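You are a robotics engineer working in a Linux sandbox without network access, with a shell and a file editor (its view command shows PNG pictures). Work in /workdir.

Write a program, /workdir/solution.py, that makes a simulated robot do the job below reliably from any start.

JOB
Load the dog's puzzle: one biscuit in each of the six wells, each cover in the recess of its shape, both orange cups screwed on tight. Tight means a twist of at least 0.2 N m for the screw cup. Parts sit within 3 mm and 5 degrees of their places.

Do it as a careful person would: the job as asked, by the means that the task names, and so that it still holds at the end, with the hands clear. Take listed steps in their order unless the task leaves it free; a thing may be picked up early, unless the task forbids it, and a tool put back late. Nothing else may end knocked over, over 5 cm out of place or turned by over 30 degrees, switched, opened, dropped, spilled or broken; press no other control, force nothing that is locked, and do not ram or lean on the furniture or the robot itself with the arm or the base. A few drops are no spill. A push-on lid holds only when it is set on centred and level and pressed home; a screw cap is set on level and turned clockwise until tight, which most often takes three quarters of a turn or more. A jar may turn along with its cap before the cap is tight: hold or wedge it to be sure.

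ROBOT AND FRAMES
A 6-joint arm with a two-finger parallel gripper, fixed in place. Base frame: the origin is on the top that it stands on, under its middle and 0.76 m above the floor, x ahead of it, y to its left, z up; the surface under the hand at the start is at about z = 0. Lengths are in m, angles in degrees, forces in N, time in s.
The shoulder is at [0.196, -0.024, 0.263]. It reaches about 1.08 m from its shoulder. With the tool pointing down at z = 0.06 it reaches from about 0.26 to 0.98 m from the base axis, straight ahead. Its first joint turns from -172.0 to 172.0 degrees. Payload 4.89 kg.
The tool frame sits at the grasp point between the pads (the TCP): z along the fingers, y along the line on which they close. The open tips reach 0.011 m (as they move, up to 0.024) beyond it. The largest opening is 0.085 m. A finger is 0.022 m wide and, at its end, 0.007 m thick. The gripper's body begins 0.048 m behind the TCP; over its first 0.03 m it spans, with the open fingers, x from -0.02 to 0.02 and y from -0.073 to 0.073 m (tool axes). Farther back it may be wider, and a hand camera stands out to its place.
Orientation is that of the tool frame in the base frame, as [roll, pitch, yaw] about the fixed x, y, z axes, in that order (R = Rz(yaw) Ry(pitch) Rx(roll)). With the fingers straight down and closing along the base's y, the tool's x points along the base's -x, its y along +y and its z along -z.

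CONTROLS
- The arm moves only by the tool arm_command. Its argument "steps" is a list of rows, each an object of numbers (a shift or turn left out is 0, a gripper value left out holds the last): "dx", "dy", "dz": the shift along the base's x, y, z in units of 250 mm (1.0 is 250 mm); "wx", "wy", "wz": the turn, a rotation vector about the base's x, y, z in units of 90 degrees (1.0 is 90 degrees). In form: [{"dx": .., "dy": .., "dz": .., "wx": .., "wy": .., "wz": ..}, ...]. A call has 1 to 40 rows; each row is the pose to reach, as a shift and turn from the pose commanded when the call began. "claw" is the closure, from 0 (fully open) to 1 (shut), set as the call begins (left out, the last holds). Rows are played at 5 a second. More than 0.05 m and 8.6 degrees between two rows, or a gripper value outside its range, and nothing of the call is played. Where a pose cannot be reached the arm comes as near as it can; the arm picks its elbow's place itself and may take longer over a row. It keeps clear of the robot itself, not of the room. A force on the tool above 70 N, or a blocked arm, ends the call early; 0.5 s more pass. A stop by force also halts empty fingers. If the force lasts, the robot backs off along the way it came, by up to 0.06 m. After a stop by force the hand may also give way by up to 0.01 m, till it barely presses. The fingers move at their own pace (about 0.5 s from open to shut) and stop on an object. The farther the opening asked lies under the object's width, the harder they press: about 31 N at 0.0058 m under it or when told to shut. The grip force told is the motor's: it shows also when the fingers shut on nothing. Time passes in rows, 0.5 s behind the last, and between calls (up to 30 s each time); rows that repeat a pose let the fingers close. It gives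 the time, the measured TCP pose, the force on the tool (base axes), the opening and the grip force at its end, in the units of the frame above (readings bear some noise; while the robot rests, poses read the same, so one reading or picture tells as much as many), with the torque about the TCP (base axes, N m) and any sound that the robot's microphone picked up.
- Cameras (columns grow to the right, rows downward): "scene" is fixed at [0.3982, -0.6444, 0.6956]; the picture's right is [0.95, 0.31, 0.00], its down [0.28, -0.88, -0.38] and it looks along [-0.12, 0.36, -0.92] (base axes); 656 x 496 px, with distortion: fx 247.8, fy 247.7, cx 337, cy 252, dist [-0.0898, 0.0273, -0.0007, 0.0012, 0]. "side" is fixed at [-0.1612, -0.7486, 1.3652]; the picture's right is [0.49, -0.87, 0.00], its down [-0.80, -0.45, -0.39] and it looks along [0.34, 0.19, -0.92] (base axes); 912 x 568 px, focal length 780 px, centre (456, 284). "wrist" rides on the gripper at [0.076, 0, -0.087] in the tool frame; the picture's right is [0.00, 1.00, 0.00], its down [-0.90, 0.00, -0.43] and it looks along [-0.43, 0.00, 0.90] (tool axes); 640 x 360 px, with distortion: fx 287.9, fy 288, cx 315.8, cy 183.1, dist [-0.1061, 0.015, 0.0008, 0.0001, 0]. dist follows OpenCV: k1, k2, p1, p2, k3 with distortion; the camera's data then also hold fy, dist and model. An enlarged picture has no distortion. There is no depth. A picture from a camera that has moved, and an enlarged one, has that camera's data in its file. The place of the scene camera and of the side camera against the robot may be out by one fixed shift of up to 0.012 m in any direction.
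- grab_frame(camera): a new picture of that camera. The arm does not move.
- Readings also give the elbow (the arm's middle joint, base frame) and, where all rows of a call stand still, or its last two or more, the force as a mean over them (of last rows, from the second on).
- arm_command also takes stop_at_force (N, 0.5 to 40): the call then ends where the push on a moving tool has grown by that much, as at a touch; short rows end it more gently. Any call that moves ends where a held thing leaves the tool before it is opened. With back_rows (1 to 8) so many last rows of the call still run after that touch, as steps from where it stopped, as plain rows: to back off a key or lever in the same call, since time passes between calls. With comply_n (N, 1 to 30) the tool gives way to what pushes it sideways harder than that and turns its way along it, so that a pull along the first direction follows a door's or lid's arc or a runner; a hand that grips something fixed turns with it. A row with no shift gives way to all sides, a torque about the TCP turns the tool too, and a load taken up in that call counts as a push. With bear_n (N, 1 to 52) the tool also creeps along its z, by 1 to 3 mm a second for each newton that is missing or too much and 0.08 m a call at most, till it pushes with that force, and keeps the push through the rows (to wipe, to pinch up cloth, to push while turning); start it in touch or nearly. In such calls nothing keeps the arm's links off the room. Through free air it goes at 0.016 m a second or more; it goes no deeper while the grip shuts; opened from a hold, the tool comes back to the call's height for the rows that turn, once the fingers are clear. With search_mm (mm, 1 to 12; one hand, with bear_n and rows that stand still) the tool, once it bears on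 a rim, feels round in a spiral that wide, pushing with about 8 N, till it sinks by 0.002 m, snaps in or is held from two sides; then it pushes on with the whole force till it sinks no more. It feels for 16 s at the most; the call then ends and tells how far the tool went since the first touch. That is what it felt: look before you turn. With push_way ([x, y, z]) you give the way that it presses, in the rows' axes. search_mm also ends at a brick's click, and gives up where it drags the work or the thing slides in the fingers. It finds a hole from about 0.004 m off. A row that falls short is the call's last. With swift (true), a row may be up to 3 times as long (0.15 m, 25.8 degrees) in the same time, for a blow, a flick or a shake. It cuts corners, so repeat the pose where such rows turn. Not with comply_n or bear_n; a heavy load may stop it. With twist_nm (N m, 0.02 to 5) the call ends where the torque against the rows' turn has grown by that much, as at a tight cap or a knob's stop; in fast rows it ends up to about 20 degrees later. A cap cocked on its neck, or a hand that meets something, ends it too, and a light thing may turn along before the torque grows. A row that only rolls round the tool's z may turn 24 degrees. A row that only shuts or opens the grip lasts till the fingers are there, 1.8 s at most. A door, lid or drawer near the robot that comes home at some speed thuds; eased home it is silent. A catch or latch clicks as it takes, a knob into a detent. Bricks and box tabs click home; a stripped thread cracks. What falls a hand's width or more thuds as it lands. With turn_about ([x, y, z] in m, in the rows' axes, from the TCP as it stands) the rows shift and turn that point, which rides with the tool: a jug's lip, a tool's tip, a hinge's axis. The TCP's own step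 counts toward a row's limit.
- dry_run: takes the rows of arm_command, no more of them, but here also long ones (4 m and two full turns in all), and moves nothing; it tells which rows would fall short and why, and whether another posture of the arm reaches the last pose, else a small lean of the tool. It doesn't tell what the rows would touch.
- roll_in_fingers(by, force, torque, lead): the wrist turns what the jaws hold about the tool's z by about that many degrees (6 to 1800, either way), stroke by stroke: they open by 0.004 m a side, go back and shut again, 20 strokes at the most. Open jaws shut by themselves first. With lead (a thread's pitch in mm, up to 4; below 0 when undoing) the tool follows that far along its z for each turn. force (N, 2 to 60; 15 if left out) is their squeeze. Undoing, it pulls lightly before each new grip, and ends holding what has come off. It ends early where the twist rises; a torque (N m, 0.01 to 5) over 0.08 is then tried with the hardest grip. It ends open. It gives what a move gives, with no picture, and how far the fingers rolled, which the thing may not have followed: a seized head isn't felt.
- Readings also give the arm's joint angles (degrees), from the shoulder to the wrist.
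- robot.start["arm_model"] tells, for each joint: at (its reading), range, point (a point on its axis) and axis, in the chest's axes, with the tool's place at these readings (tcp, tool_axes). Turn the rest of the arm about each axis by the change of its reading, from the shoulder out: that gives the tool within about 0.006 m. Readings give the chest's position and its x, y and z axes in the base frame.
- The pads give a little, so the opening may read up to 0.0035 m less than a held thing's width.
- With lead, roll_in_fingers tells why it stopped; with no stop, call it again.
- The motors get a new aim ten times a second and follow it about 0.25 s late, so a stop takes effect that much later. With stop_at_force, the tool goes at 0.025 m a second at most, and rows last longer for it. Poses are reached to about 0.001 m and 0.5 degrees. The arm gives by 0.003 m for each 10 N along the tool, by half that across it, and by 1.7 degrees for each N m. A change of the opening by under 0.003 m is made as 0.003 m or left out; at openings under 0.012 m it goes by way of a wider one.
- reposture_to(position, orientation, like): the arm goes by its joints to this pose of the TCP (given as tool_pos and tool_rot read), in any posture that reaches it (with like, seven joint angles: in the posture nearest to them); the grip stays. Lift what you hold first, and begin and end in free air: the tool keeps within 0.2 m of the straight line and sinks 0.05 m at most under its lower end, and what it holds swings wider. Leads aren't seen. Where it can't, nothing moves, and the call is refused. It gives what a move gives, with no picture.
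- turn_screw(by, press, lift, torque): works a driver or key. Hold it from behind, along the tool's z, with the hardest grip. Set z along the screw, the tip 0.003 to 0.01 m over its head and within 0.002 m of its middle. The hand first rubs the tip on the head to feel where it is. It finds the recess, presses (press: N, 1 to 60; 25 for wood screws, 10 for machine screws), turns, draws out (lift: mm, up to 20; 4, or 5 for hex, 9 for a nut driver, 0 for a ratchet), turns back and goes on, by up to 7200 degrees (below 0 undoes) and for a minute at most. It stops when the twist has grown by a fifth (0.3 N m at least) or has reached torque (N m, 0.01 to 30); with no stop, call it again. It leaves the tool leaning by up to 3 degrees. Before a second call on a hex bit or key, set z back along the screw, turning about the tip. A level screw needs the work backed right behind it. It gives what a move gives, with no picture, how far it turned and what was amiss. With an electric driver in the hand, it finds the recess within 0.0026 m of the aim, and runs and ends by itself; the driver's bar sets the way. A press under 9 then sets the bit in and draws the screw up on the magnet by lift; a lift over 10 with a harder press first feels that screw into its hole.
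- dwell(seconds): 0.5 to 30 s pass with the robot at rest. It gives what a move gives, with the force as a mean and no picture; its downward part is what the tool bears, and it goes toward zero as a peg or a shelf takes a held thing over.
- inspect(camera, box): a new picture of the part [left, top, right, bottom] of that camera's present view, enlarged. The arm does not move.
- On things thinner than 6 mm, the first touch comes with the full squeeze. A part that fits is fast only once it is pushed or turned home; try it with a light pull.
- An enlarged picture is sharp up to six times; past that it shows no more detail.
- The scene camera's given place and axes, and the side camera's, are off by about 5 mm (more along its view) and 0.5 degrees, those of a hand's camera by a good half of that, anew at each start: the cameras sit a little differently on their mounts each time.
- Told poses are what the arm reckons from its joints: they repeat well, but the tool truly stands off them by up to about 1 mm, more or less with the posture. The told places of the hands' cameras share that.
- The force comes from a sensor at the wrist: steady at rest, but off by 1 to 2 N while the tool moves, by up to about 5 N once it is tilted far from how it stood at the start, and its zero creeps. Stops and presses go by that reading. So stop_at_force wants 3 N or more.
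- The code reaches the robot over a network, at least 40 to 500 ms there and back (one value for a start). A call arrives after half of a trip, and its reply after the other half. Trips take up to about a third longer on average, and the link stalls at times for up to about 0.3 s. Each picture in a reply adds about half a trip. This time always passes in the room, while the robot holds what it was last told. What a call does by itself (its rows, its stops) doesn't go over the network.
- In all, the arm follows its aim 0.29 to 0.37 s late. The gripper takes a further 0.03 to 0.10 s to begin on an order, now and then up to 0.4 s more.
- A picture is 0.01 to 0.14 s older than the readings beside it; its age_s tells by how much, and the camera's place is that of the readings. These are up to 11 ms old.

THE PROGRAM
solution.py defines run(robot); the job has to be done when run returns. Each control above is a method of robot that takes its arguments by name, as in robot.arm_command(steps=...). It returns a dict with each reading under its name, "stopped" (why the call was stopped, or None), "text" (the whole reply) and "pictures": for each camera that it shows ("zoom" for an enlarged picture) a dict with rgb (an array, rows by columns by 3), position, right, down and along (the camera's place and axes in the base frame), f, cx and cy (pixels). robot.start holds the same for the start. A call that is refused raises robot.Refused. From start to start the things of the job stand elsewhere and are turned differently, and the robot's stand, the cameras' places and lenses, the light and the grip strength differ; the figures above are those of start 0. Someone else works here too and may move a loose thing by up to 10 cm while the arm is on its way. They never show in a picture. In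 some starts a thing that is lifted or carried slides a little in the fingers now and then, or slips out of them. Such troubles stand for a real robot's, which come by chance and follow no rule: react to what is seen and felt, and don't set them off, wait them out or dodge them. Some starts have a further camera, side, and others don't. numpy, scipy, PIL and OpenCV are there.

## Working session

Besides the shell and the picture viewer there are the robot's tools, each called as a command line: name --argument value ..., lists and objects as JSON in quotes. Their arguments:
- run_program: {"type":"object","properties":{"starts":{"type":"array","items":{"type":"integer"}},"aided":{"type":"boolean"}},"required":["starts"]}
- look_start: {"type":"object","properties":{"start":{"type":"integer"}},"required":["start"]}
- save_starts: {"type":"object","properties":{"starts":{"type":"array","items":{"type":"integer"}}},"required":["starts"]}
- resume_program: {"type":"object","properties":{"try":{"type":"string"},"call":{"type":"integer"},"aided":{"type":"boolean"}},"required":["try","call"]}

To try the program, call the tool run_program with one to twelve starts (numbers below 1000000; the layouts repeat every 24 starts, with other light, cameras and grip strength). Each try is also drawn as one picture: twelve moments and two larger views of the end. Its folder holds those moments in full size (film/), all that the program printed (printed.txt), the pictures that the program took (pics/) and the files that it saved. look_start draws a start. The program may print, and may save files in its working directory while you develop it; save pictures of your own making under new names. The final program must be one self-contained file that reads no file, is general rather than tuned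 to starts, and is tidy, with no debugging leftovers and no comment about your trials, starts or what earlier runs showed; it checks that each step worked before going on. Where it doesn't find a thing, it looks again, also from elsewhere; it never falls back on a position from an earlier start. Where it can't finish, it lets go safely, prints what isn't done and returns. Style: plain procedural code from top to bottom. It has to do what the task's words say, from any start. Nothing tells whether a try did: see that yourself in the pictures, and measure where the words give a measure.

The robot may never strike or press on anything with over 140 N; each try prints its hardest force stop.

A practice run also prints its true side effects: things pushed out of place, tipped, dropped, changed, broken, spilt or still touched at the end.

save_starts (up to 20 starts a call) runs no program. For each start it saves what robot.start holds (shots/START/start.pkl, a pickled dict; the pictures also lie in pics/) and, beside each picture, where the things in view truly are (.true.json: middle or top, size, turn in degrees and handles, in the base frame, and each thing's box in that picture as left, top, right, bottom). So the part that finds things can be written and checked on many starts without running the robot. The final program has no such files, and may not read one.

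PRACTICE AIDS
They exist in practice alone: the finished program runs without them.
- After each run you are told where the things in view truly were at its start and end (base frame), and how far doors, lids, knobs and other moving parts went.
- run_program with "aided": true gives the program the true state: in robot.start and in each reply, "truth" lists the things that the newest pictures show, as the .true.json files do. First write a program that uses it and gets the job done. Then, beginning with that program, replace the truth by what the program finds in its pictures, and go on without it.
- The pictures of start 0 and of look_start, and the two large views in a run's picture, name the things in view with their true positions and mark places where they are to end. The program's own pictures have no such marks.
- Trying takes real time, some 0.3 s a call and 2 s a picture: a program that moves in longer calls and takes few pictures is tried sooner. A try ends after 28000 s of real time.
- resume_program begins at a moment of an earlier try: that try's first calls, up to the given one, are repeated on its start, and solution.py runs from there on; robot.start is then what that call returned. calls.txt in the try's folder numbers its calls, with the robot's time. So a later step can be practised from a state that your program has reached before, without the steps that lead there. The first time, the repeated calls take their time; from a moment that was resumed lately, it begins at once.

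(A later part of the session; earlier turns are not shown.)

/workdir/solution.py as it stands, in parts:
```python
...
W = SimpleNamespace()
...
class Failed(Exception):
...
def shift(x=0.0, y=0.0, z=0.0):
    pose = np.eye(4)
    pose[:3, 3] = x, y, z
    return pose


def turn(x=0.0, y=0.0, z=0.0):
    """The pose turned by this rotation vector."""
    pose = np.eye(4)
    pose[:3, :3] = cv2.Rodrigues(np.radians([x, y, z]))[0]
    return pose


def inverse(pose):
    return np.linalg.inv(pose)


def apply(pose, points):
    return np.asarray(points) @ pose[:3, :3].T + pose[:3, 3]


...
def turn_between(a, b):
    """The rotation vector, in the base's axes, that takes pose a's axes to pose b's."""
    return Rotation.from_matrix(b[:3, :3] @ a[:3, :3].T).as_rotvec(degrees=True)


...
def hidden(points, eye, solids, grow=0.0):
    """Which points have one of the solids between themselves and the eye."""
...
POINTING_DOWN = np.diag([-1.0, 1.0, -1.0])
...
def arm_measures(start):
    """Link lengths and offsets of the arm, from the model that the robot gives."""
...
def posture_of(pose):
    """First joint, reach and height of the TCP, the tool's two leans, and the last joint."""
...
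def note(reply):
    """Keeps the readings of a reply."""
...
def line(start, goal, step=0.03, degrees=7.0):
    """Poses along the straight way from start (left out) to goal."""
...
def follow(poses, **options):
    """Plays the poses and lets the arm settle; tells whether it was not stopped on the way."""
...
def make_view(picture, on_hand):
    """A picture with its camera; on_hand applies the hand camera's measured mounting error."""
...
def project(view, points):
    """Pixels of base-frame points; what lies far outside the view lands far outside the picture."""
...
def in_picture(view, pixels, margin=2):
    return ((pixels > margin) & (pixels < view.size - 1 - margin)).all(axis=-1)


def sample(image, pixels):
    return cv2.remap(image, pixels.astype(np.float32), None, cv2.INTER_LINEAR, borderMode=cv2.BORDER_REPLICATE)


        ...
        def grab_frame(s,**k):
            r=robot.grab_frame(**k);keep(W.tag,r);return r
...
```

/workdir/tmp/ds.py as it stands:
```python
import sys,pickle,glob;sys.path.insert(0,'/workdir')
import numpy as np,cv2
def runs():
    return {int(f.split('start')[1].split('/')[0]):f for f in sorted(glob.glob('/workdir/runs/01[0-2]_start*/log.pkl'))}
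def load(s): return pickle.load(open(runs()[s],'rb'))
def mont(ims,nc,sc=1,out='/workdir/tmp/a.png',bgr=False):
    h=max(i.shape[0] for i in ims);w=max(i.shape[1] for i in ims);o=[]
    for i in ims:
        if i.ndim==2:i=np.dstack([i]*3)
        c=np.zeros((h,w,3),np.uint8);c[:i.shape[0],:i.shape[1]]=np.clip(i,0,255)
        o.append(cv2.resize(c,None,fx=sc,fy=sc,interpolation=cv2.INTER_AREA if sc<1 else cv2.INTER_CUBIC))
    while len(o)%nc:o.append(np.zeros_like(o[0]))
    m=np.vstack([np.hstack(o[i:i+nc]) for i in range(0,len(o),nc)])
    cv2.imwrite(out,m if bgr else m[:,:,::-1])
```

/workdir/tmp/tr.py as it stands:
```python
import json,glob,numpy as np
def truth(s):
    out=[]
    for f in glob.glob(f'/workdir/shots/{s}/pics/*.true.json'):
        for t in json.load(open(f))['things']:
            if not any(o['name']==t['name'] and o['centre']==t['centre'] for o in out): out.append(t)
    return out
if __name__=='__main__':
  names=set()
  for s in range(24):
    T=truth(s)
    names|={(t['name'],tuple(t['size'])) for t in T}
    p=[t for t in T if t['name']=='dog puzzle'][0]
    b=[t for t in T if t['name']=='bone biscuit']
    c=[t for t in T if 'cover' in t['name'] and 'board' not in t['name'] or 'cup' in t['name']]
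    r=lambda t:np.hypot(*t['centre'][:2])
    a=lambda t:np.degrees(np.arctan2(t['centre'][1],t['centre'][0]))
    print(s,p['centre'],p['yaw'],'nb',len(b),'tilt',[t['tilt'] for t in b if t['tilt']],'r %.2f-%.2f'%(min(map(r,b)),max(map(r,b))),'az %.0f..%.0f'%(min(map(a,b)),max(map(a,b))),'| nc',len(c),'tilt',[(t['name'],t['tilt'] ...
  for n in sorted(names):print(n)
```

View /workdir/tmp/a.png

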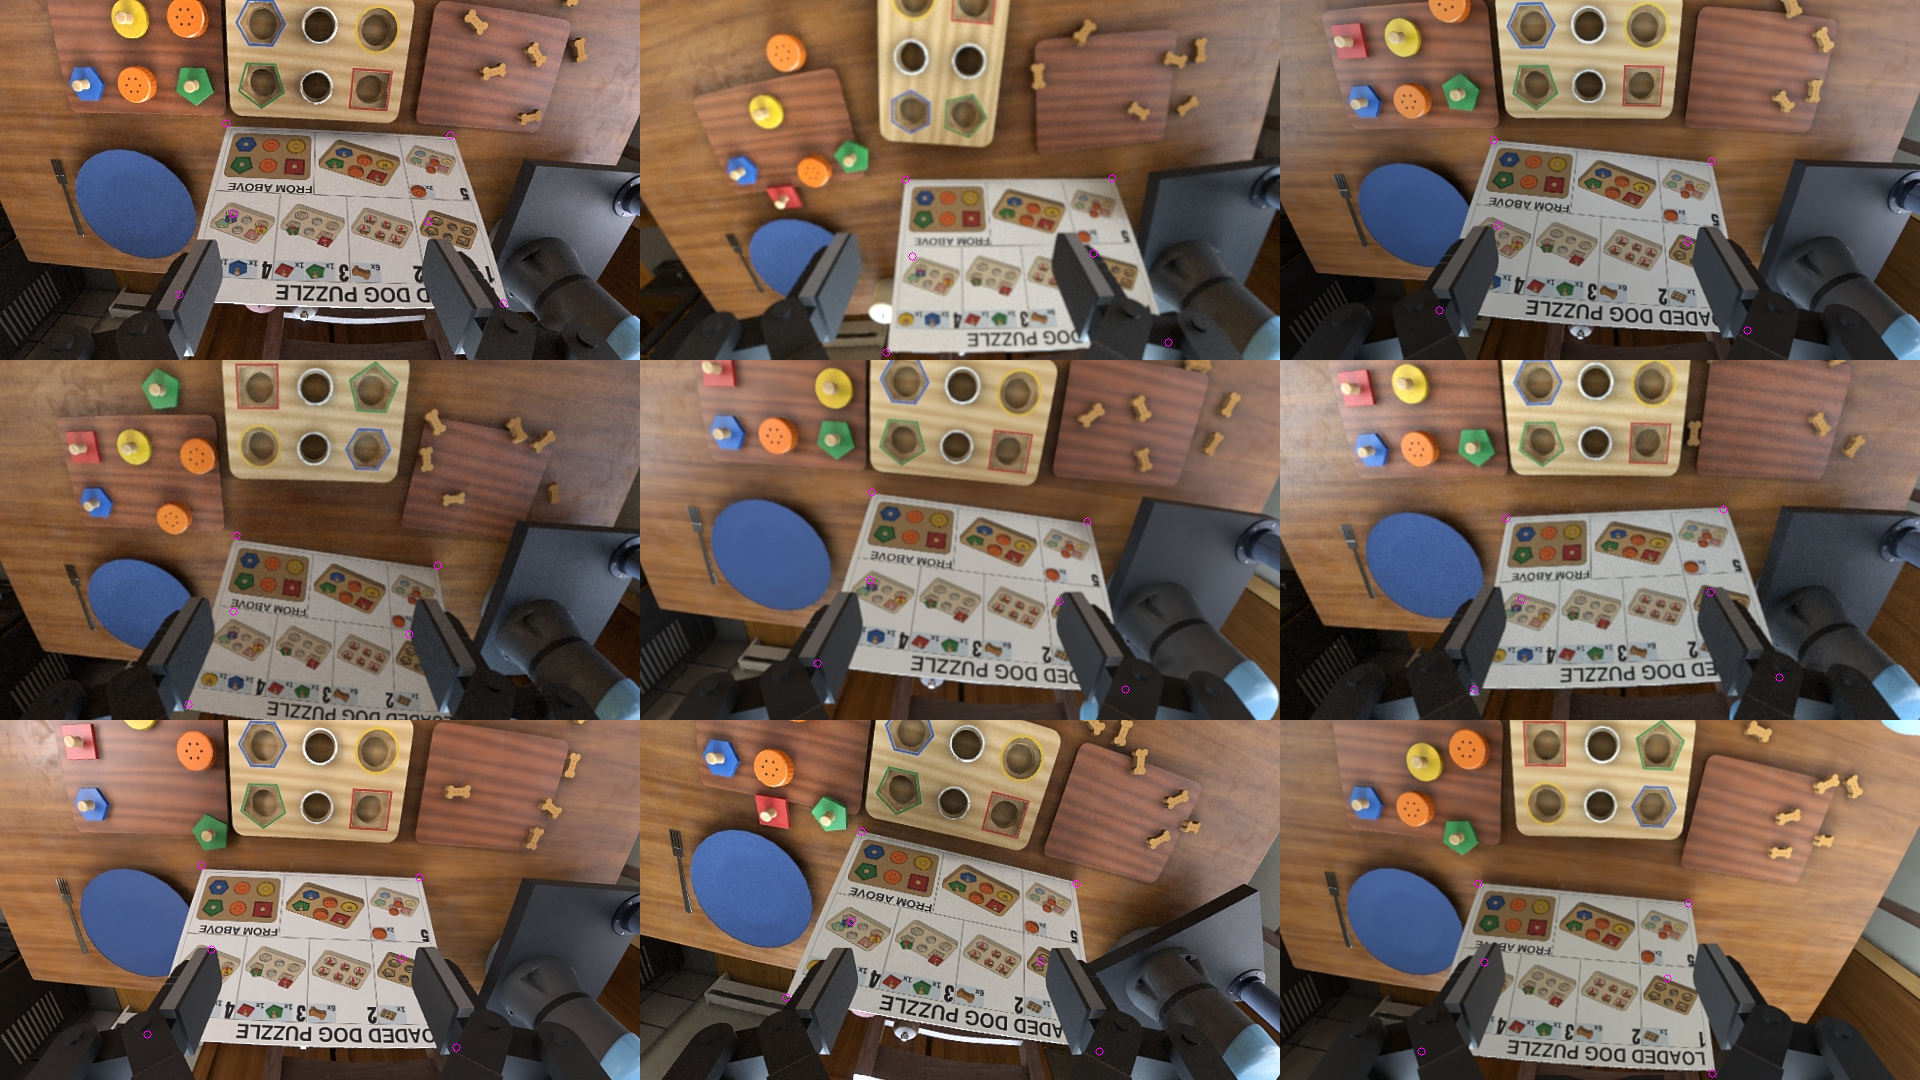

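```bash
cd /workdir/tmp && cat > d3.py <<'E'
from ds import *
from solution import *
from tr import truth
L=load(34);m=L['start']['arm_model'];print(m['range'],m['at'])
W.arm=arm_measures(L['start'])
lay={}
for s in runs():
    lay[s%24]=load(s)['truth']
for s in range(24):
    T=truth(s)+lay.get(s,[])
    t=[t for t in T if t['name']=='leaflet']
    if not t: print(s,'no card');continue
    t=t[0];W.card=shift(*t['centre'][:2])@turn(z=t['yaw'])@shift(y=-0.0965)
    top=apply(W.card,[[-.21,.15,.265],[.21,.15,.265]])-W.arm.axis
    top=top[np.argmin(np.hypot(top[:,0],top[:,1]))]
    q=[]
    for b in truth(s):
        if b['name'] in('bone biscuit','screw cup') or b['name'].endswith(' cover'):
            p=shift(*b['centre']);p[:3,:3]=POINTING_DOWN;q.append(posture_of(p)[0])
    def gap(sw):
        f=shift(*W.arm.axis)@turn(z=sw);pts=apply(f,np.linspace([0,.04,0],[0,.158,0],20))
        a=apply(W.card,np.array([[x,.15*u,.265*u] for x in np.linspace(-.21,.21,85) for u in np.linspace(.5,1,30)]))
        return np.linalg.norm(pts[:,None]-a[None],axis=2).min()
    print(s,'corner r %.3f az %.0f'%(np.hypot(*top[:2]),np.degrees(np.arctan2(top[1],top[0]))),'q1 %.0f..%.0f'%(min(q),max(q)),'axis gap',{sw:round(gap(sw),3) for sw in (-50,-60,-70,-80,-90,-100,-110) if sw>min(q)-10 and gap(sw)<0.1})
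E
python d3.py; cat ../runs/008_start13/printed.txt | head -40
```

```text
[[-170.0, 170.0], [-95.0, 112.0], [0.0, 0.0], [2.0, 164.0], [-66.0, 273.0], [-170.0, 170.0], [-175.0, 175.0]] [-5.04, 9.17, 0.0, 93.77, 102.93, 89.98, -5.08]
0 corner r 0.641 az -25 q1 -89..-36 axis gap {}
1 corner r 0.230 az -8 q1 -105..-27 axis gap {-80: np.float64(0.093), -90: np.float64(0.077), -100: np.float64(0.072), -110: np.float64(0.081)}
2 corner r 0.774 az -57 q1 -94..-21 axis gap {}
3 corner r 0.631 az 50 q1 -41..77 axis gap {}
4 corner r 0.211 az 19 q1 -125..-22 axis gap {-50: np.float64(0.084), -60: np.float64(0.063), -70: np.float64(0.051), -80: np.float64(0.055), -90: np.float64(0.071), -100: np.float64(0.093)}
5 corner r 0.675 az -23 q1 -89..-35 axis gap {}
6 corner r 0.218 az 53 q1 -66..26 axis gap {-50: np.float64(0.069), -60: np.float64(0.087)}
7 no card
8 no card
9 corner r 0.211 az -22 q1 -109..-27 axis gap {-90: np.float64(0.087), -100: np.float64(0.065), -110: np.float64(0.053)}
10 corner r 0.142 az 5 q1 -125..-26 axis gap {-50: np.float64(0.081), -60: np.float64(0.059), -70: np.float64(0.036), -80: np.float64(0.012), -90: np.float64(0.01), -100: np.float64(0.032), -110: np.float64(0.052)}
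11 corner r 0.274 az 61 q1 -70..23 axis gap {}
12 corner r 0.155 az -14 q1 -127..-29 axis gap {-70: np.float64(0.086), -80: np.float64(0.062), -90: np.float64(0.036), -100: np.float64(0.009), -110: np.float64(0.015)}
13 corner r 0.143 az -11 q1 -117..-25 axis gap {-60: np.float64(0.094), -70: np.float64(0.073), -80: np.float64(0.051), -90: np.float64(0.027), -100: np.float64(0.002), -110: np.float64(0.019)}
14 corner r 0.146 az 10 q1 -104..-25 axis gap {-50: np.float64(0.074), -60: np.float64(0.05), -70: np.float64(0.026), -80: np.float64(0.002), -90: np.float64(0.021), -100: np.float64(0.043), -110: np.float64(0.064)}
15 corner r 0.244 az 49 q1 -61..21 axis gap {-50: np.float64(0.089)}
16 corner r 0.203 az 8 q1 -110..-26 axis gap {-60: np.float64(0.083), -70: np.float64(0.059), -80: np.float64(0.046), -90: np.float64(0.049), -100: np.float64(0.065), -110: np.float64(0.087)}
17 corner r 0.636 az 26 q1 -42..26 axis gap {}
18 corner r 0.263 az 42 q1 -70..20 axis gap {}
19 no card
20 corner r 0.254 az -7 q1 -107..-27 axis gap {-90: np.float64(0.099), -100: np.float64(0.097)}
21 no card
22 corner r 0.268 az 46 q1 -64..20 axis gap {}
23 corner r 0.185 az -3 q1 -111..-27 axis gap {-70: np.float64(0.073), -80: np.float64(0.047), -90: np.float64(0.029), -100: np.float64(0.032), -110: np.float64(0.052)}
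start 0.0 [0.4759, -0.4239, 0.3037] [-180.0, 0.0, -179.9] F [0.0, 0.0, 0.0] M [0.0, 0.0, 0.0] 0.0853 0.0 None []
[ 0.47 -0.42  0.36] 1.6 [0.4698, -0.4201, 0.3605] [-180.0, 0.0, -179.9] F [-0.14, 0.56, 0.29] M [-0.04, 0.0, 0.01] 0.0853 0.0 None []
[ 0.2977 -0.3711  0.25  ] 4.1 [0.2984, -0.3715, 0.2495] [-179.7, 0.0, 149.7] F [-0.37, -0.1, 0.01] M [0.02, -0.01, 0.0] 0.0853 0.1 None []
[-74.8, -2.6, 0.0, 122.7, 120.2, 90.2, -44.6] [([0.413, -0.118, 0.133], -5.0, 0)]
[ 0.2507 -0.3973  0.25  ] 6.8 [0.2502, -0.3975, 0.2501] [179.5, -0.1, 150.3] F [0.11, 0.21, 0.23] M [-0.03, 0.05, 0.01] 0.0853 0.0 None []
[-82.3, -2.5, 0.0, 122.3, 119.3, 89.8, -52.6] [([0.409, -0.128, 0.133], -3.0, 0)]
[ 0.2225 -0.4097  0.25  ] 9.1 [0.2223, -0.4092, 0.2502] [-179.8, 0.1, 149.8] F [0.13, -0.03, 0.36] M [0.04, 0.04, -0.01] 0.0853 0.0 None []
[-86.1, -2.9, 0.0, 122.8, 120.1, 90.0, -55.9] [([0.407, -0.132, 0.133], -1.0, 0)]
[ 0.1935 -0.42    0.25  ] 11.4 [0.1932, -0.42, 0.2501] [-179.8, 0.1, 149.8] F [-0.02, -0.03, 0.31] M [0.02, -0.03, 0.01] 0.0853 0.1 None []
[-90.1, -2.8, 0.0, 122.7, 120.1, 90.0, -59.9] [([0.405, -0.137, 0.133], 0.0, 0)]
[ 0.1639 -0.4283  0.25  ] 13.8 [0.1648, -0.4287, 0.2501] [179.9, -0.3, 150.3] F [-0.28, 0.15, 0.29] M [-0.05, -0.01, 0.01] 0.0853 0.0 None []
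[-93.8, -2.5, 0.0, 122.3, 119.6, 90.3, -64.1] [([0.403, -0.142, 0.133], 1.0, 0)]
[ 0.1337 -0.4345  0.25  ] 16.1 [0.1331, -0.434, 0.2502] [-179.9, 0.2, 149.8] F [-0.07, 0.03, 0.2] M [-0.07, -0.02, 0.0] 0.0853 0.0 None []
[-98.2, -2.9, 0.0, 122.8, 120.2, 89.9, -68.1] [([0.402, -0.147, 0.133], 2.0, 0)]
[ 0.0879 -0.4398  0.25  ] 18.6 [0.0883, -0.4396, 0.2494] [179.9, -0.2, 149.9] F [0.1, 0.23, 0.21] M [0.01, 0.04, 0.02] 0.0853 0.1 None []
[-104.0, -2.6, 0.0, 122.5, 119.8, 90.1, -73.8] []
[ 0.0418 -0.4403  0.25  ] 21.1 [0.0411, -0.4408, 0.25] [179.8, -0.1, 150.3] F [-0.13, 0.11, 0.28] M [-0.06, -0.01, 0.0] 0.0853 0.0 None []
[-110.1, -2.6, 0.0, 122.4, 119.7, 90.1, -80.4] []
[-0.0117 -0.4348  0.25  ] 22.5 [0.036, -0.4399, 0.2502] [179.8, -0.1, 150.4] F [0.3, 0.1, 0.0] M [0.01, 0.01, 0.01] 0.0853 0.1 None ["out of reach, approached as far as the arm can: row 1 (row 1: the arm would meet the robot's body; short by 0.003 m and 0.0 degrees)"]
[-110.8, -2.6, 0.0, 122.5, 119.7, 90.1, -81.1] []
{'stopped': None, 'text': "would fall short: row 1 (row 1: the arm would meet the robot's body; short by 0.742 m and 120.0 degrees; no clear posture reaches the last pose from here; it does with the tool turned by [0.0, -15.0, 0.0] degrees about the base axes)", 'would fall short': "row 1 (row 1: the arm would meet the robot's body; short by 0.742 m and 120.0 degrees; no clear posture reaches the last pose from here; it does with the tool turned by [0.0, -15.0, 0.0] degrees about the base axes)", 'pictures': {}}
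{'stopped': None, 'text': 'would fall short: row 1 (row 1: joint 3 at its end (1 is at the shoulder); short by 0.013 m and 0.0 degrees; no clear posture reaches the last pose from here; it does with the tool turned by [21.0, -21.0, 0.0] degrees about the base axes)', 'would fall short': 'row 1 (row 1: joint 3 at its end (1 is at the shoulder); short by 0.013 m and 0.0 degrees; no clear posture reaches the last pose from here; it does with the tool turned by [21.0, -21.0, 0.0] degrees about the base axes)', 'pictures': {}}
{'stopped': None, 'text': "would fall short: row 1 (row 1: the arm would meet the robot's body; short by 0.437 m and 29.0 degrees; no clear posture reaches the last pose from here; it does with the tool turned by [0.0, 15.0, 0.0] degrees about the base axes)", 'would fall short': "row 1 (row 1: the arm would meet the robot's body; short by 0.437 m and 29.0 degrees; no clear posture reaches the last pose from here; it does with the tool turned by [0.0, 15.0, 0.0] degrees about the base axes)", 'pictures': {}}
{'stopped': None, 'text': "would fall short: row 1 (row 1: the arm would meet the robot's body; short by 0.291 m and 61.0 degrees; no clear posture reaches the last pose from here; it does with the tool turned by [11.0, 11.0, 0.0] degrees about the base axes)", 'would fall short': "row 1 (row 1: the arm would meet the robot's body; short by 0.291 m and 61.0 degrees; no clear posture reaches the last pose from here; it does with the tool turned by [11.0, 11.0, 0.0] degrees about the base axes)", 'pictures': {}}
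{'stopped': None, 'text': "would fall short: row 1 (row 1: the arm would meet the robot's body; short by 0.291 m and 30.0 degrees; no clear posture reaches the last pose from here)", 'would fall short': "row 1 (row 1: the arm would meet the robot's body; short by 0.291 m and 30.0 degrees; no clear posture reaches the last pose from here)", 'pictures': {}}
```

```bash
cd /workdir/tmp && cat > d4.py <<'E'
from ds import *
from solution import *
L=load(34);W.arm=arm_measures(L['start'])
for sw,c,yaw in [(-74.8,[0.413, -0.118],-5),(-82.3,[0.409, -0.128],-3),(-86.1,[0.407, -0.132],-1),(-90.1,[0.405, -0.137],0),(-93.8,[0.403, -0.142],1),(-98.2,[0.402, -0.147],2)]:
    C=shift(*c)@turn(z=yaw)@shift(y=-0.0965);f=shift(*W.arm.axis)@turn(z=sw)
    print(sw,apply(inverse(f)@C,[[-.21,.15,.265],[-.15,.15,.265],[-.21,.11,.195]]).round(3).tolist())
import pickle
ims=[]
for s in (6,22,11,15):
    st=pickle.load(open(f'../shots/{s}/start.pkl','rb'));ims.append(st['pictures']['scene']['rgb'])
mont(ims,2,1.3)
E
python d4.py
```

```text
-74.8 [[0.084, 0.131, 0.002], [0.104, 0.188, 0.002], [0.121, 0.117, -0.068]]
-82.3 [[0.082, 0.132, 0.002], [0.093, 0.191, 0.002], [0.121, 0.125, -0.068]]
-86.1 [[0.084, 0.133, 0.002], [0.089, 0.192, 0.002], [0.124, 0.129, -0.068]]
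-90.1 [[0.083, 0.135, 0.002], [0.083, 0.195, 0.002], [0.123, 0.135, -0.068]]
-93.8 [[0.083, 0.138, 0.002], [0.078, 0.198, 0.002], [0.123, 0.141, -0.068]]
-98.2 [[0.081, 0.143, 0.002], [0.07, 0.202, 0.002], [0.12, 0.15, -0.068]]
```

View /workdir/tmp/a.png

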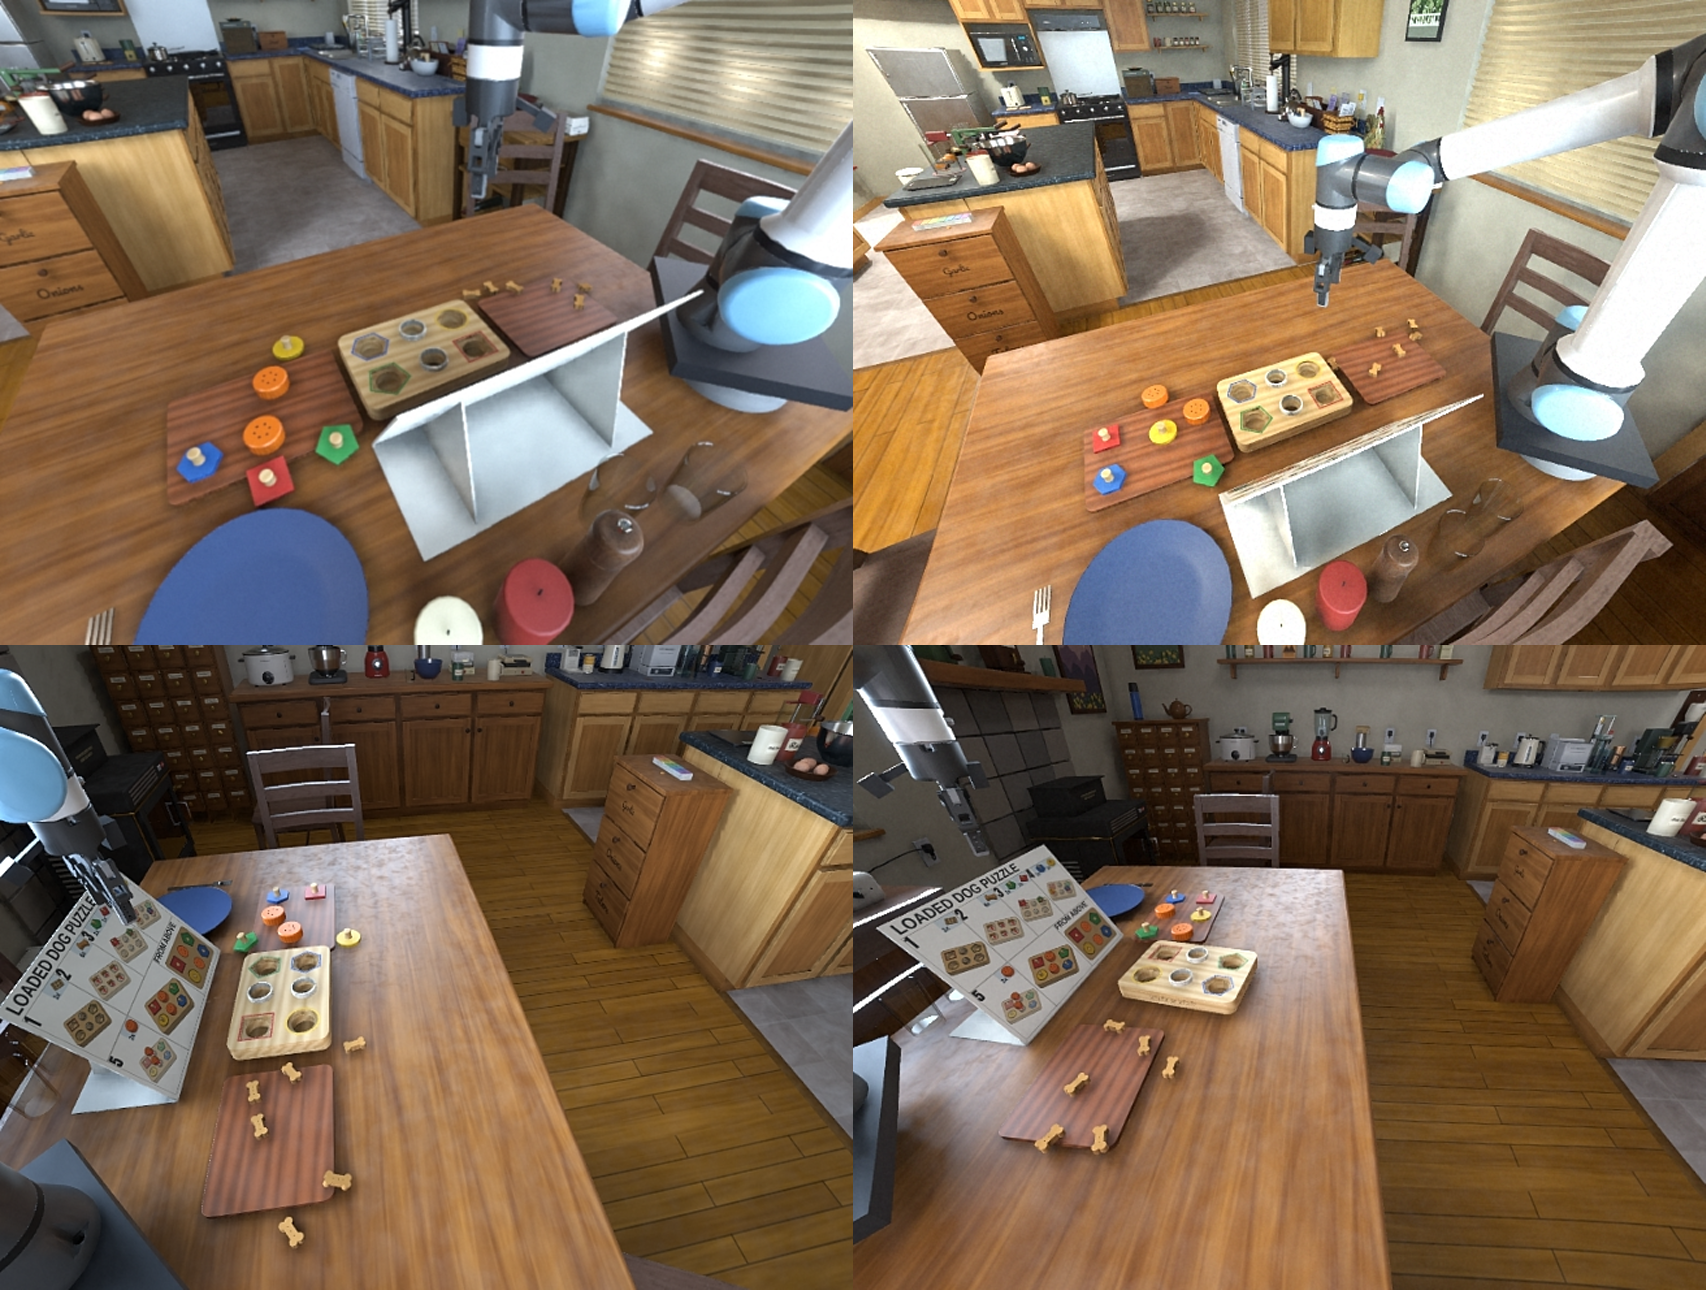

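```bash
cd /workdir
cd tmp && cat > d5.py <<'E'
from ds import *
from solution import *
W.mount_error=np.eye(4);W.tool=np.eye(4);W.opening=.085
np.set_printoptions(precision=2,suppress=True,linewidth=200)
acc={}
for s in runs():
    L=load(s);T=L['truth'];pz=[t for t in T if t['name']=='dog puzzle'][0];Z=shift(*pz['centre'][:2])@turn(z=pz['yaw'])
    woods=[];row={}
    for e in L['log']:
        if isinstance(e['tag'],tuple):continue
        W.tool=e['tool'];v=make_view(e['pic'],True)
        def col(P):
            P=np.array(P);px=project(v,P);ok=in_picture(v,px,10)&~hidden(P,v.camera[:3,3],v.hand,0.004)
            return np.median(sample(v.image,px[ok][None])[0],0) if ok.mean()>.7 else None
        w=col(apply(Z,[[x,y,.036] for x in(-.044,.044) for y in(-.01,0,.01,.08,-.08)]))
        if w is not None:woods.append(w)
        for t in T:
            n=t['name'];C=shift(*t['centre'][:2])@turn(z=t['yaw'])
            if t['tilt']>2:continue
            z=t['foot_top_z']
            if n=='bone biscuit':P=[[x,y,z[1]] for x in(-.014,.014) for y in(-.003,.003)]
            elif n.endswith(' cover'):P=[[.02*np.cos(a),.02*np.sin(a),z[0]+.009] for a in range(6)]
            elif n=='screw cup':P=[[.02*np.cos(a),.02*np.sin(a),z[1]] for a in range(6)]
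            elif 'board' in n:P=[[x,y,.01] for x in(-.1,-.05,0,.05,.1) for y in(-.08,-.03,.02,.07)];n='board'
            elif n=='leaflet':P=[[x,-.0965+.15*u,.265*u] for x in np.linspace(-.19,.19,9) for u in(.05,.4,.7)]
            elif n=='dinner plate':P=[[x,y,.01] for x in(-.05,0,.05) for y in(-.05,0,.05)]
            elif n=='dog puzzle':P=[[x,y,0] for x in(-.05,0,.05) for y in(-.16,.16)];n='table'
            else:continue
            c=col(apply(C,P))
            if c is not None:row.setdefault(n,[]).append(c)
    w=np.median(woods,0);print(s,'wood',np.exp(w)-12,'sd',np.std(woods,0))
    for n in row:acc.setdefault(n,[]).extend([c-w for c in row[n]])
for n,a in acc.items():
    a=np.array(a);f=np.c_[a[:,1],a[:,0]-a[:,1],a[:,1]-a[:,2]]
    print(n,len(a),'G,R-G,G-B med',np.median(f,0),'p2',np.percentile(f,2,0),'p98',np.percentile(f,98,0))
E
python d5.py
```

```text
33 wood [206.61 173.07 125.16] sd [0.04 0.05 0.09]
37 wood [210.65 186.69 142.04] sd [0.02 0.02 0.04]
24 wood [165.79 149.34 109.88] sd [0.04 0.04 0.04]
25 wood [204.64 184.01 144.25] sd [0.05 0.05 0.07]
26 wood [183.   156.39 117.24] sd [0.04 0.04 0.04]
27 wood [215.92 190.77 144.75] sd [0.02 0.03 0.04]
28 wood [203.07 181.09 144.47] sd [0.05 0.05 0.06]
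30 wood [169.01 146.58 107.83] sd [0.02 0.02 0.03]
34 wood [191.52 165.48 125.78] sd [0.04 0.04 0.04]
36 wood [197.27 177.68 139.81] sd [0.04 0.04 0.03]
44 wood [217.44 186.35 142.24] sd [0.04 0.04 0.06]
46 wood [179.77 160.61 127.67] sd [0.03 0.04 0.07]
47 wood [151.56 132.93 103.36] sd [0.02 0.02 0.03]
bone biscuit 168 G,R-G,G-B med [-0.19  0.12  0.18] p2 [-0.6   0.09  0.  ] p98 [0.07 0.15 0.22]
pentagon cover 39 G,R-G,G-B med [-0.19 -0.8   0.22] p2 [-0.34 -0.88  0.13] p98 [-0.1  -0.58  0.28]
hexagon cover 38 G,R-G,G-B med [-0.36 -0.59 -0.73] p2 [-0.56 -0.69 -0.82] p98 [-0.1  -0.34 -0.5 ]
screw cup 69 G,R-G,G-B med [-0.24  0.4   0.57] p2 [-0.39  0.25  0.07] p98 [0.02 0.48 0.73]
leaflet 9 G,R-G,G-B med [-0.07 -0.1  -0.23] p2 [-0.19 -0.12 -0.26] p98 [ 0.07 -0.06 -0.19]
board 76 G,R-G,G-B med [-0.59  0.24 -0.01] p2 [-0.79  0.07 -0.21] p98 [-0.29  0.3   0.11]
dinner plate 20 G,R-G,G-B med [-0.56 -0.38 -0.65] p2 [-0.77 -0.44 -0.71] p98 [-0.34 -0.33 -0.52]
round cover 40 G,R-G,G-B med [0.06 0.01 0.84] p2 [-0.06 -0.03  0.37] p98 [0.23 0.04 0.91]
square cover 28 G,R-G,G-B med [-0.73  0.7  -0.2 ] p2 [-1.01  0.29 -0.26] p98 [-0.19  0.82 -0.14]
table 14 G,R-G,G-B med [-0.73  0.23  0.17] p2 [-0.93  0.08  0.  ] p98 [-0.39  0.28  0.28]
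```

```bash
cd /workdir/tmp && cat > d6.py <<'E'
from ds import *
a=[];b=[]
for s in runs():
    for e in load(s)['log']:
        if isinstance(e['tag'],tuple):
            im=e['pic']['rgb'];h,w=im.shape[:2];im=cv2.resize(im[:,(w-h)//2:(w+h)//2],(240,240),interpolation=cv2.INTER_AREA)
            cv2.putText(im,f"{s} t{e['tag'][1]['tilt']}",(2,12),0,.45,(0,255,0));(a if 'bone' in e['tag'][1]['name'] else b).append(im)
print(len(a),len(b),e['pic']['rgb'].shape,e['pic']['f'])
mont(a[:24]+b[:24],8)
E
python d6.py
```

```text
34 51 (358, 640, 3) 515.8
```

View /workdir/tmp/a.png

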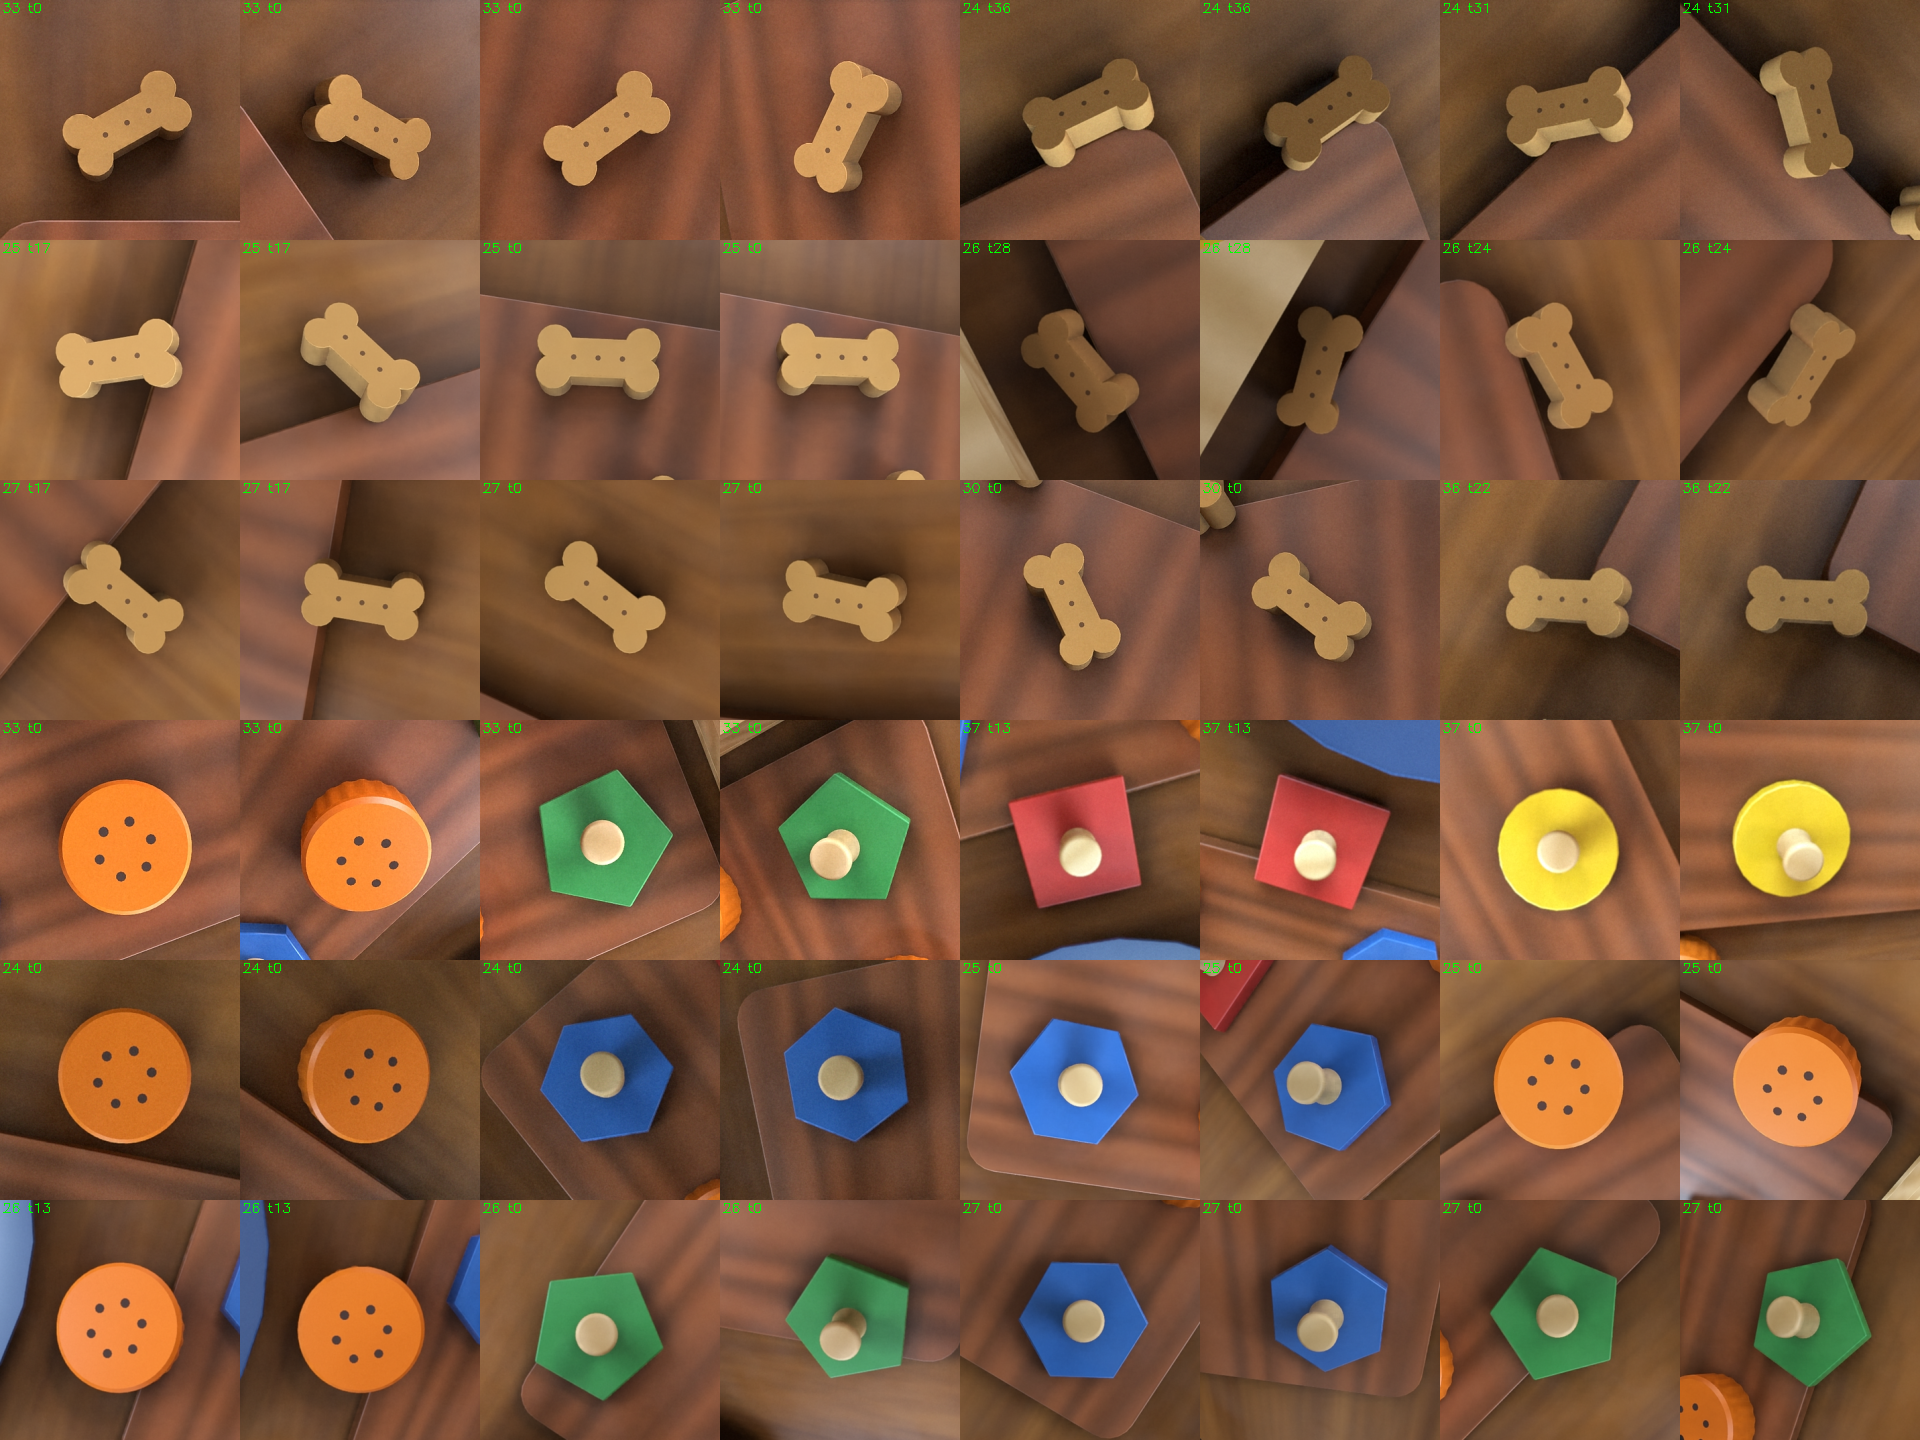

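```bash
cd /workdir/tmp && cat > d7.py <<'E'
from ds import *
from solution import *
np.set_printoptions(precision=2,suppress=True,linewidth=200)
W.mount_error=np.eye(4)
for s in (33,26):
    L=load(s);note(L['start']);m0=inverse(W.tool)@make_view(L['start']['pictures']['wrist'],False).told;print(m0[:3,3]*1e3)
    for e in L['log']:
        m=inverse(e['tool'])@make_view(e['pic'],False).told
        print(str(e['tag'])[:8],(m[:3,3]-m0[:3,3])*1e3,turn_between(m0,m) if not isinstance(e['tag'],tuple) else '',e['pic'].get('age_s'))
print(e['pic'].keys())
E
python d7.py; ls ../runs/006_start9/pics | grep png | tr '\n' ' '
```

```text
[ 76.9   -0.43 -86.1 ]
card [0.3  1.04 0.1 ] [-0.21 -0.11  0.08] 0.02
puzzle [ 0.06  1.07 -0.13] [-0.24 -0.04  0.04] 0.047
puzzle [0.49 0.25 0.03] [-0.11  0.02 -0.02] 0.027
puzzle [-1.28  0.5   0.16] [-0.04 -0.23  0.07] 0.048
covers [0.35 0.02 0.04] [-0.07 -0.05  0.03] 0.022
covers [0.07 0.74 0.32] [-0.21 -0.08 -0.  ] 0.029
biscuits [-0.18  0.83  0.58] [-0.14 -0.02 -0.03] 0.046
('close' [-0.51 -0.13  0.19]  0.045
('close' [0.12 0.56 0.65]  0.035
('close' [-0.04  0.18  0.7 ]  0.028
('close' [-0.43  0.04  0.52]  0.022
('close' [-0.09  1.11  0.45]  0.023
('close' [ 0.66  0.46 -0.46]  0.027
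('close' [0.02 1.12 0.08]  0.03
('close' [ 0.1  -0.32  0.02]  0.042
[ 75.2   0.2 -85.9]
card [ 1.12  0.85 -0.03] [-0.01 -0.1  -0.06] 0.022
puzzle [0.56 1.26 0.05] [-0.   -0.06 -0.  ] 0.032
puzzle [ 2.36  0.35 -0.04] [-0.09 -0.09 -0.06] 0.035
puzzle [ 0.1   0.14 -0.04] [ 0.05 -0.08 -0.02] 0.019
covers [1.75 0.22 0.5 ] [-0.06 -0.16 -0.02] 0.039
covers [0.42 0.65 0.27] [ 0.03 -0.14  0.02] 0.034
biscuits [ 0.01 -0.56  0.29] [ 0.   -0.07  0.03] 0.031
biscuits [1.43 0.6  0.34] [-0.06 -0.15 -0.07] 0.038
('close' [1.58 0.97 0.45]  0.034
('close' [1.01 0.44 0.6 ]  0.044
('close' [-0.02  0.28 -0.17]  0.045
('close' [ 0.16 -1.18  0.02]  0.022
('close' [-0.45 -0.43 -0.57]  0.038
('close' [-0.14 -0.34 -0.03]  0.038
('close' [ 0.07 -0.6   0.05]  0.036
('close' [ 1.66  0.77 -0.25]  0.036
dict_keys(['position', 'right', 'down', 'along', 'f', 'cx', 'cy', 'age_s', 'rgb'])
000_scene.png 000_side.png 000_wrist.png 005_zoom.png 009_zoom.png 014_zoom.png 017_zoom.png 020_zoom.png 023_zoom.png 027_zoom.png 032_zoom.png 034_zoom.png 038_zoom.png 041_zoom.png 045_zoom.png 050_zoom.png 055_zoom.png 060_zoom.png 065_zoom.png 070_zoom.png 073_zoom.png 076_zoom.png 080_zoom.png 085_zoom.png 087_zoom.png 095_zoom.png 106_zoom.png 112_zoom.png 115_zoom.png 
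```

```bash
cd /workdir && cat > src/z_exp.py <<'E'
import pickle
EDGES={}
def run(robot):
    np.set_printoptions(precision=2,suppress=True,linewidth=200)
    W.robot=robot;note(robot.start);W.arm=arm_measures(robot.start);W.mount_error=np.eye(4)
    m0=inverse(W.tool)@make_view(robot.start['pictures']['wrist'],False).told
    pz=[t for t in robot.start['truth'] if t['name']=='dog puzzle'][0]
    g=shift(pz['centre'][0]+0.03,pz['centre'][1],0.13);g[:3,:3]=W.tool[:3,:3]
    follow(line(W.tool,g));cmd=g.copy();log=[]
    def mv(d,n=3):
        nonlocal cmd
        d=np.array(d)*1e-3
        cmd=shift(*d)@cmd
        k=int(max(1,np.linalg.norm(d)//0.03+1))
        rows=[dict(dx=d[0]*4*min(1,(i+1)/k),dy=d[1]*4*min(1,(i+1)/k),dz=d[2]*4*min(1,(i+1)/k)) for i in range(k+n)]
        r=note(robot.arm_command(steps=rows))
        p=robot.grab_frame(camera='wrist')['pictures']['wrist']
        c=make_view(p,False).told@inverse(m0)
        log.append(dict(pic=p,tool=W.tool,cmd=cmd,opening=W.opening))
        print(d*1e3,'tool',(W.tool[:3,3]-cmd[:3,3])*1e3,turn_between(cmd,W.tool),'cam',(c[:3,3]-cmd[:3,3])*1e3,turn_between(cmd,c),list(r['pictures']))
    for d in ([0,0,0],[0,0,0],[.3,0,0],[.3,0,0],[.3,0,0],[1,0,0],[0,0,-2],[0,0,-2],[0,0,-10],[0,0,-10],[0,0,24],[30,0,0],[-30,0,0],[0,30,0],[0,-30,0],[0,0,0]):mv(d)
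    pickle.dump(dict(log=log,truth=robot.start['truth']),open('log.pkl','wb'))
E
cat src/a_*.py src/b_*.py src/c_*.py src/z_exp.py > solution.py
```

```text
(no output)
```

run_program --starts '[33]' --aided true

```text
start 33: the program ran to its end; ended at 37 s after 33 calls; force stops 0; side effects: none; picture: runs/012_start33/film.png
truly, at the start (base frame, m): dog puzzle middle [0.52, -0.35, 0.024], turned 0.0 degrees; bone biscuit middle [0.059, -0.406, 0.006], turned 120.0 degrees; bone biscuit middle [0.15, -0.387, 0.016], turned -41.0 degrees; bone biscuit middle [0.272, -0.423, 0.016], turned 147.0 degrees; bone biscuit middle [0.125, -0.28, 0.016], turned 18.0 degrees; bone biscuit middle [0.107, -0.492, 0.006], turned 103.0 degrees; bone biscuit middle [0.221, -0.351, 0.016], turned 18.0 degrees; square cover middle [0.713, -0.492, 0.016], turned 9.0 degrees; pentagon cover middle [0.725, -0.295, 0.026], turned 0.0 degrees; round cover middle [0.825, -0.402, 0.026], turned 0.0 degrees; hexagon cover middle [0.925, -0.298, 0.026], turned 0.0 degrees; screw cup middle [0.725, -0.402, 0.022], turned 0.0 degrees; screw cup middle [0.825, -0.298, 0.022], turned 0.0 degrees; leaflet middle [0.466, -0.13, 0.133], turned 0.0 degrees; biscuit board middle [0.215, -0.35, 0.005], turned 0.0 degrees; cover board middle [0.825, -0.35, 0.005], turned 0.0 degrees
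truly, at the end (base frame, m): dog puzzle middle [0.52, -0.35, 0.024], turned 0.0 degrees; bone biscuit middle [0.059, -0.406, 0.006], turned 120.0 degrees; bone biscuit middle [0.15, -0.387, 0.016], turned -41.0 degrees; bone biscuit middle [0.272, -0.423, 0.016], turned 147.0 degrees; bone biscuit middle [0.125, -0.28, 0.016], turned 18.0 degrees; bone biscuit middle [0.107, -0.492, 0.006], turned 103.0 degrees; bone biscuit middle [0.221, -0.351, 0.016], turned 18.0 degrees; square cover middle [0.713, -0.492, 0.016], turned 9.0 degrees; pentagon cover middle [0.725, -0.295, 0.026], turned 0.0 degrees; round cover middle [0.825, -0.402, 0.026], turned 0.0 degrees; hexagon cover middle [0.925, -0.298, 0.026], turned 0.0 degrees; screw cup middle [0.725, -0.402, 0.022], turned 0.0 degrees; screw cup middle [0.825, -0.298, 0.022], turned 0.0 degrees; leaflet middle [0.466, -0.13, 0.133], turned 0.0 degrees; cover board middle [0.825, -0.35, 0.005], turned 0.0 degrees; biscuit board middle [0.215, -0.35, 0.005], turned 0.0 degrees
[0. 0. 0.] tool [-0.2 -0.1  0.3] [0. 0. 0.] cam [-0.18  0.08  0.32] [-0.01 -0.01  0.01] []
[0. 0. 0.] tool [-0.2  0.   0.3] [0. 0. 0.] cam [-0.18  0.07  0.32] [-0.02 -0.01  0.  ] []
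[0.3 0.  0. ] tool [-0.5 -0.1  0.3] [0. 0. 0.] cam [-0.48  0.08  0.32] [-0.01 -0.01  0.01] []
[0.3 0.  0. ] tool [ 0.  -0.3  0.5] [0. 0. 0.] cam [-0.1  -0.49  0.2 ] [-0.01  0.    0.02] []
[0.3 0.  0. ] tool [-0.3 -0.4  0.5] [0. 0. 0.] cam [-0.4  -0.49  0.2 ] [-0.01  0.    0.02] []
[1. 0. 0.] tool [0.1 0.  0.4] [0. 0. 0.] cam [-0.06 -0.5   0.14] [ 0.   -0.03  0.  ] []
[ 0.  0. -2.] tool [0.2 0.2 0.1] [0. 0. 0.] cam [ 0.01 -0.09  0.41] [-0.01 -0.01  0.01] []
[ 0.  0. -2.] tool [ 0.2 -0.1  0.2] [0. 0. 0.] cam [-0.03  0.02  0.08] [ 0.02  0.02 -0.01] []
[  0.   0. -10.] tool [ 0.4 -0.2  0.1] [0. 0. 0.] cam [ 0.13 -0.2   0.33] [-0.   -0.02  0.01] []
[  0.   0. -10.] tool [-0.1  0.3 -0. ] [0. 0. 0.] cam [0.04 0.08 0.04] [-0.01 -0.03  0.01] []
[ 0.  0. 24.] tool [0.  0.5 0.4] [0. 0. 0.] cam [0.03 0.07 0.12] [-0.02 -0.02  0.01] []
[30.  0.  0.] tool [ 0.4  0.6 -0.1] [0. 0. 0.] cam [ 0.43  0.07 -0.17] [-0.02 -0.02  0.  ] []
[-30.   0.   0.] tool [0.2 0.2 0.3] [-0.1  0.   0. ] cam [0.2  0.08 0.2 ] [-0.02  0.    0.01] []
[ 0. 30.  0.] tool [0.1 0.4 0.1] [0. 0. 0.] cam [-0.1   0.42 -0.2 ] [0.   0.   0.01] []
[  0. -30.   0.] tool [-0.4  0.5  0.2] [0. 0. 0.] cam [-0.18  0.28  0.02] [-0.02 -0.01  0.01] []
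[0. 0. 0.] tool [-0.4  0.5  0.2] [0. 0. 0.] cam [-0.18  0.28  0.02] [-0.01 -0.01  0.01] []
```

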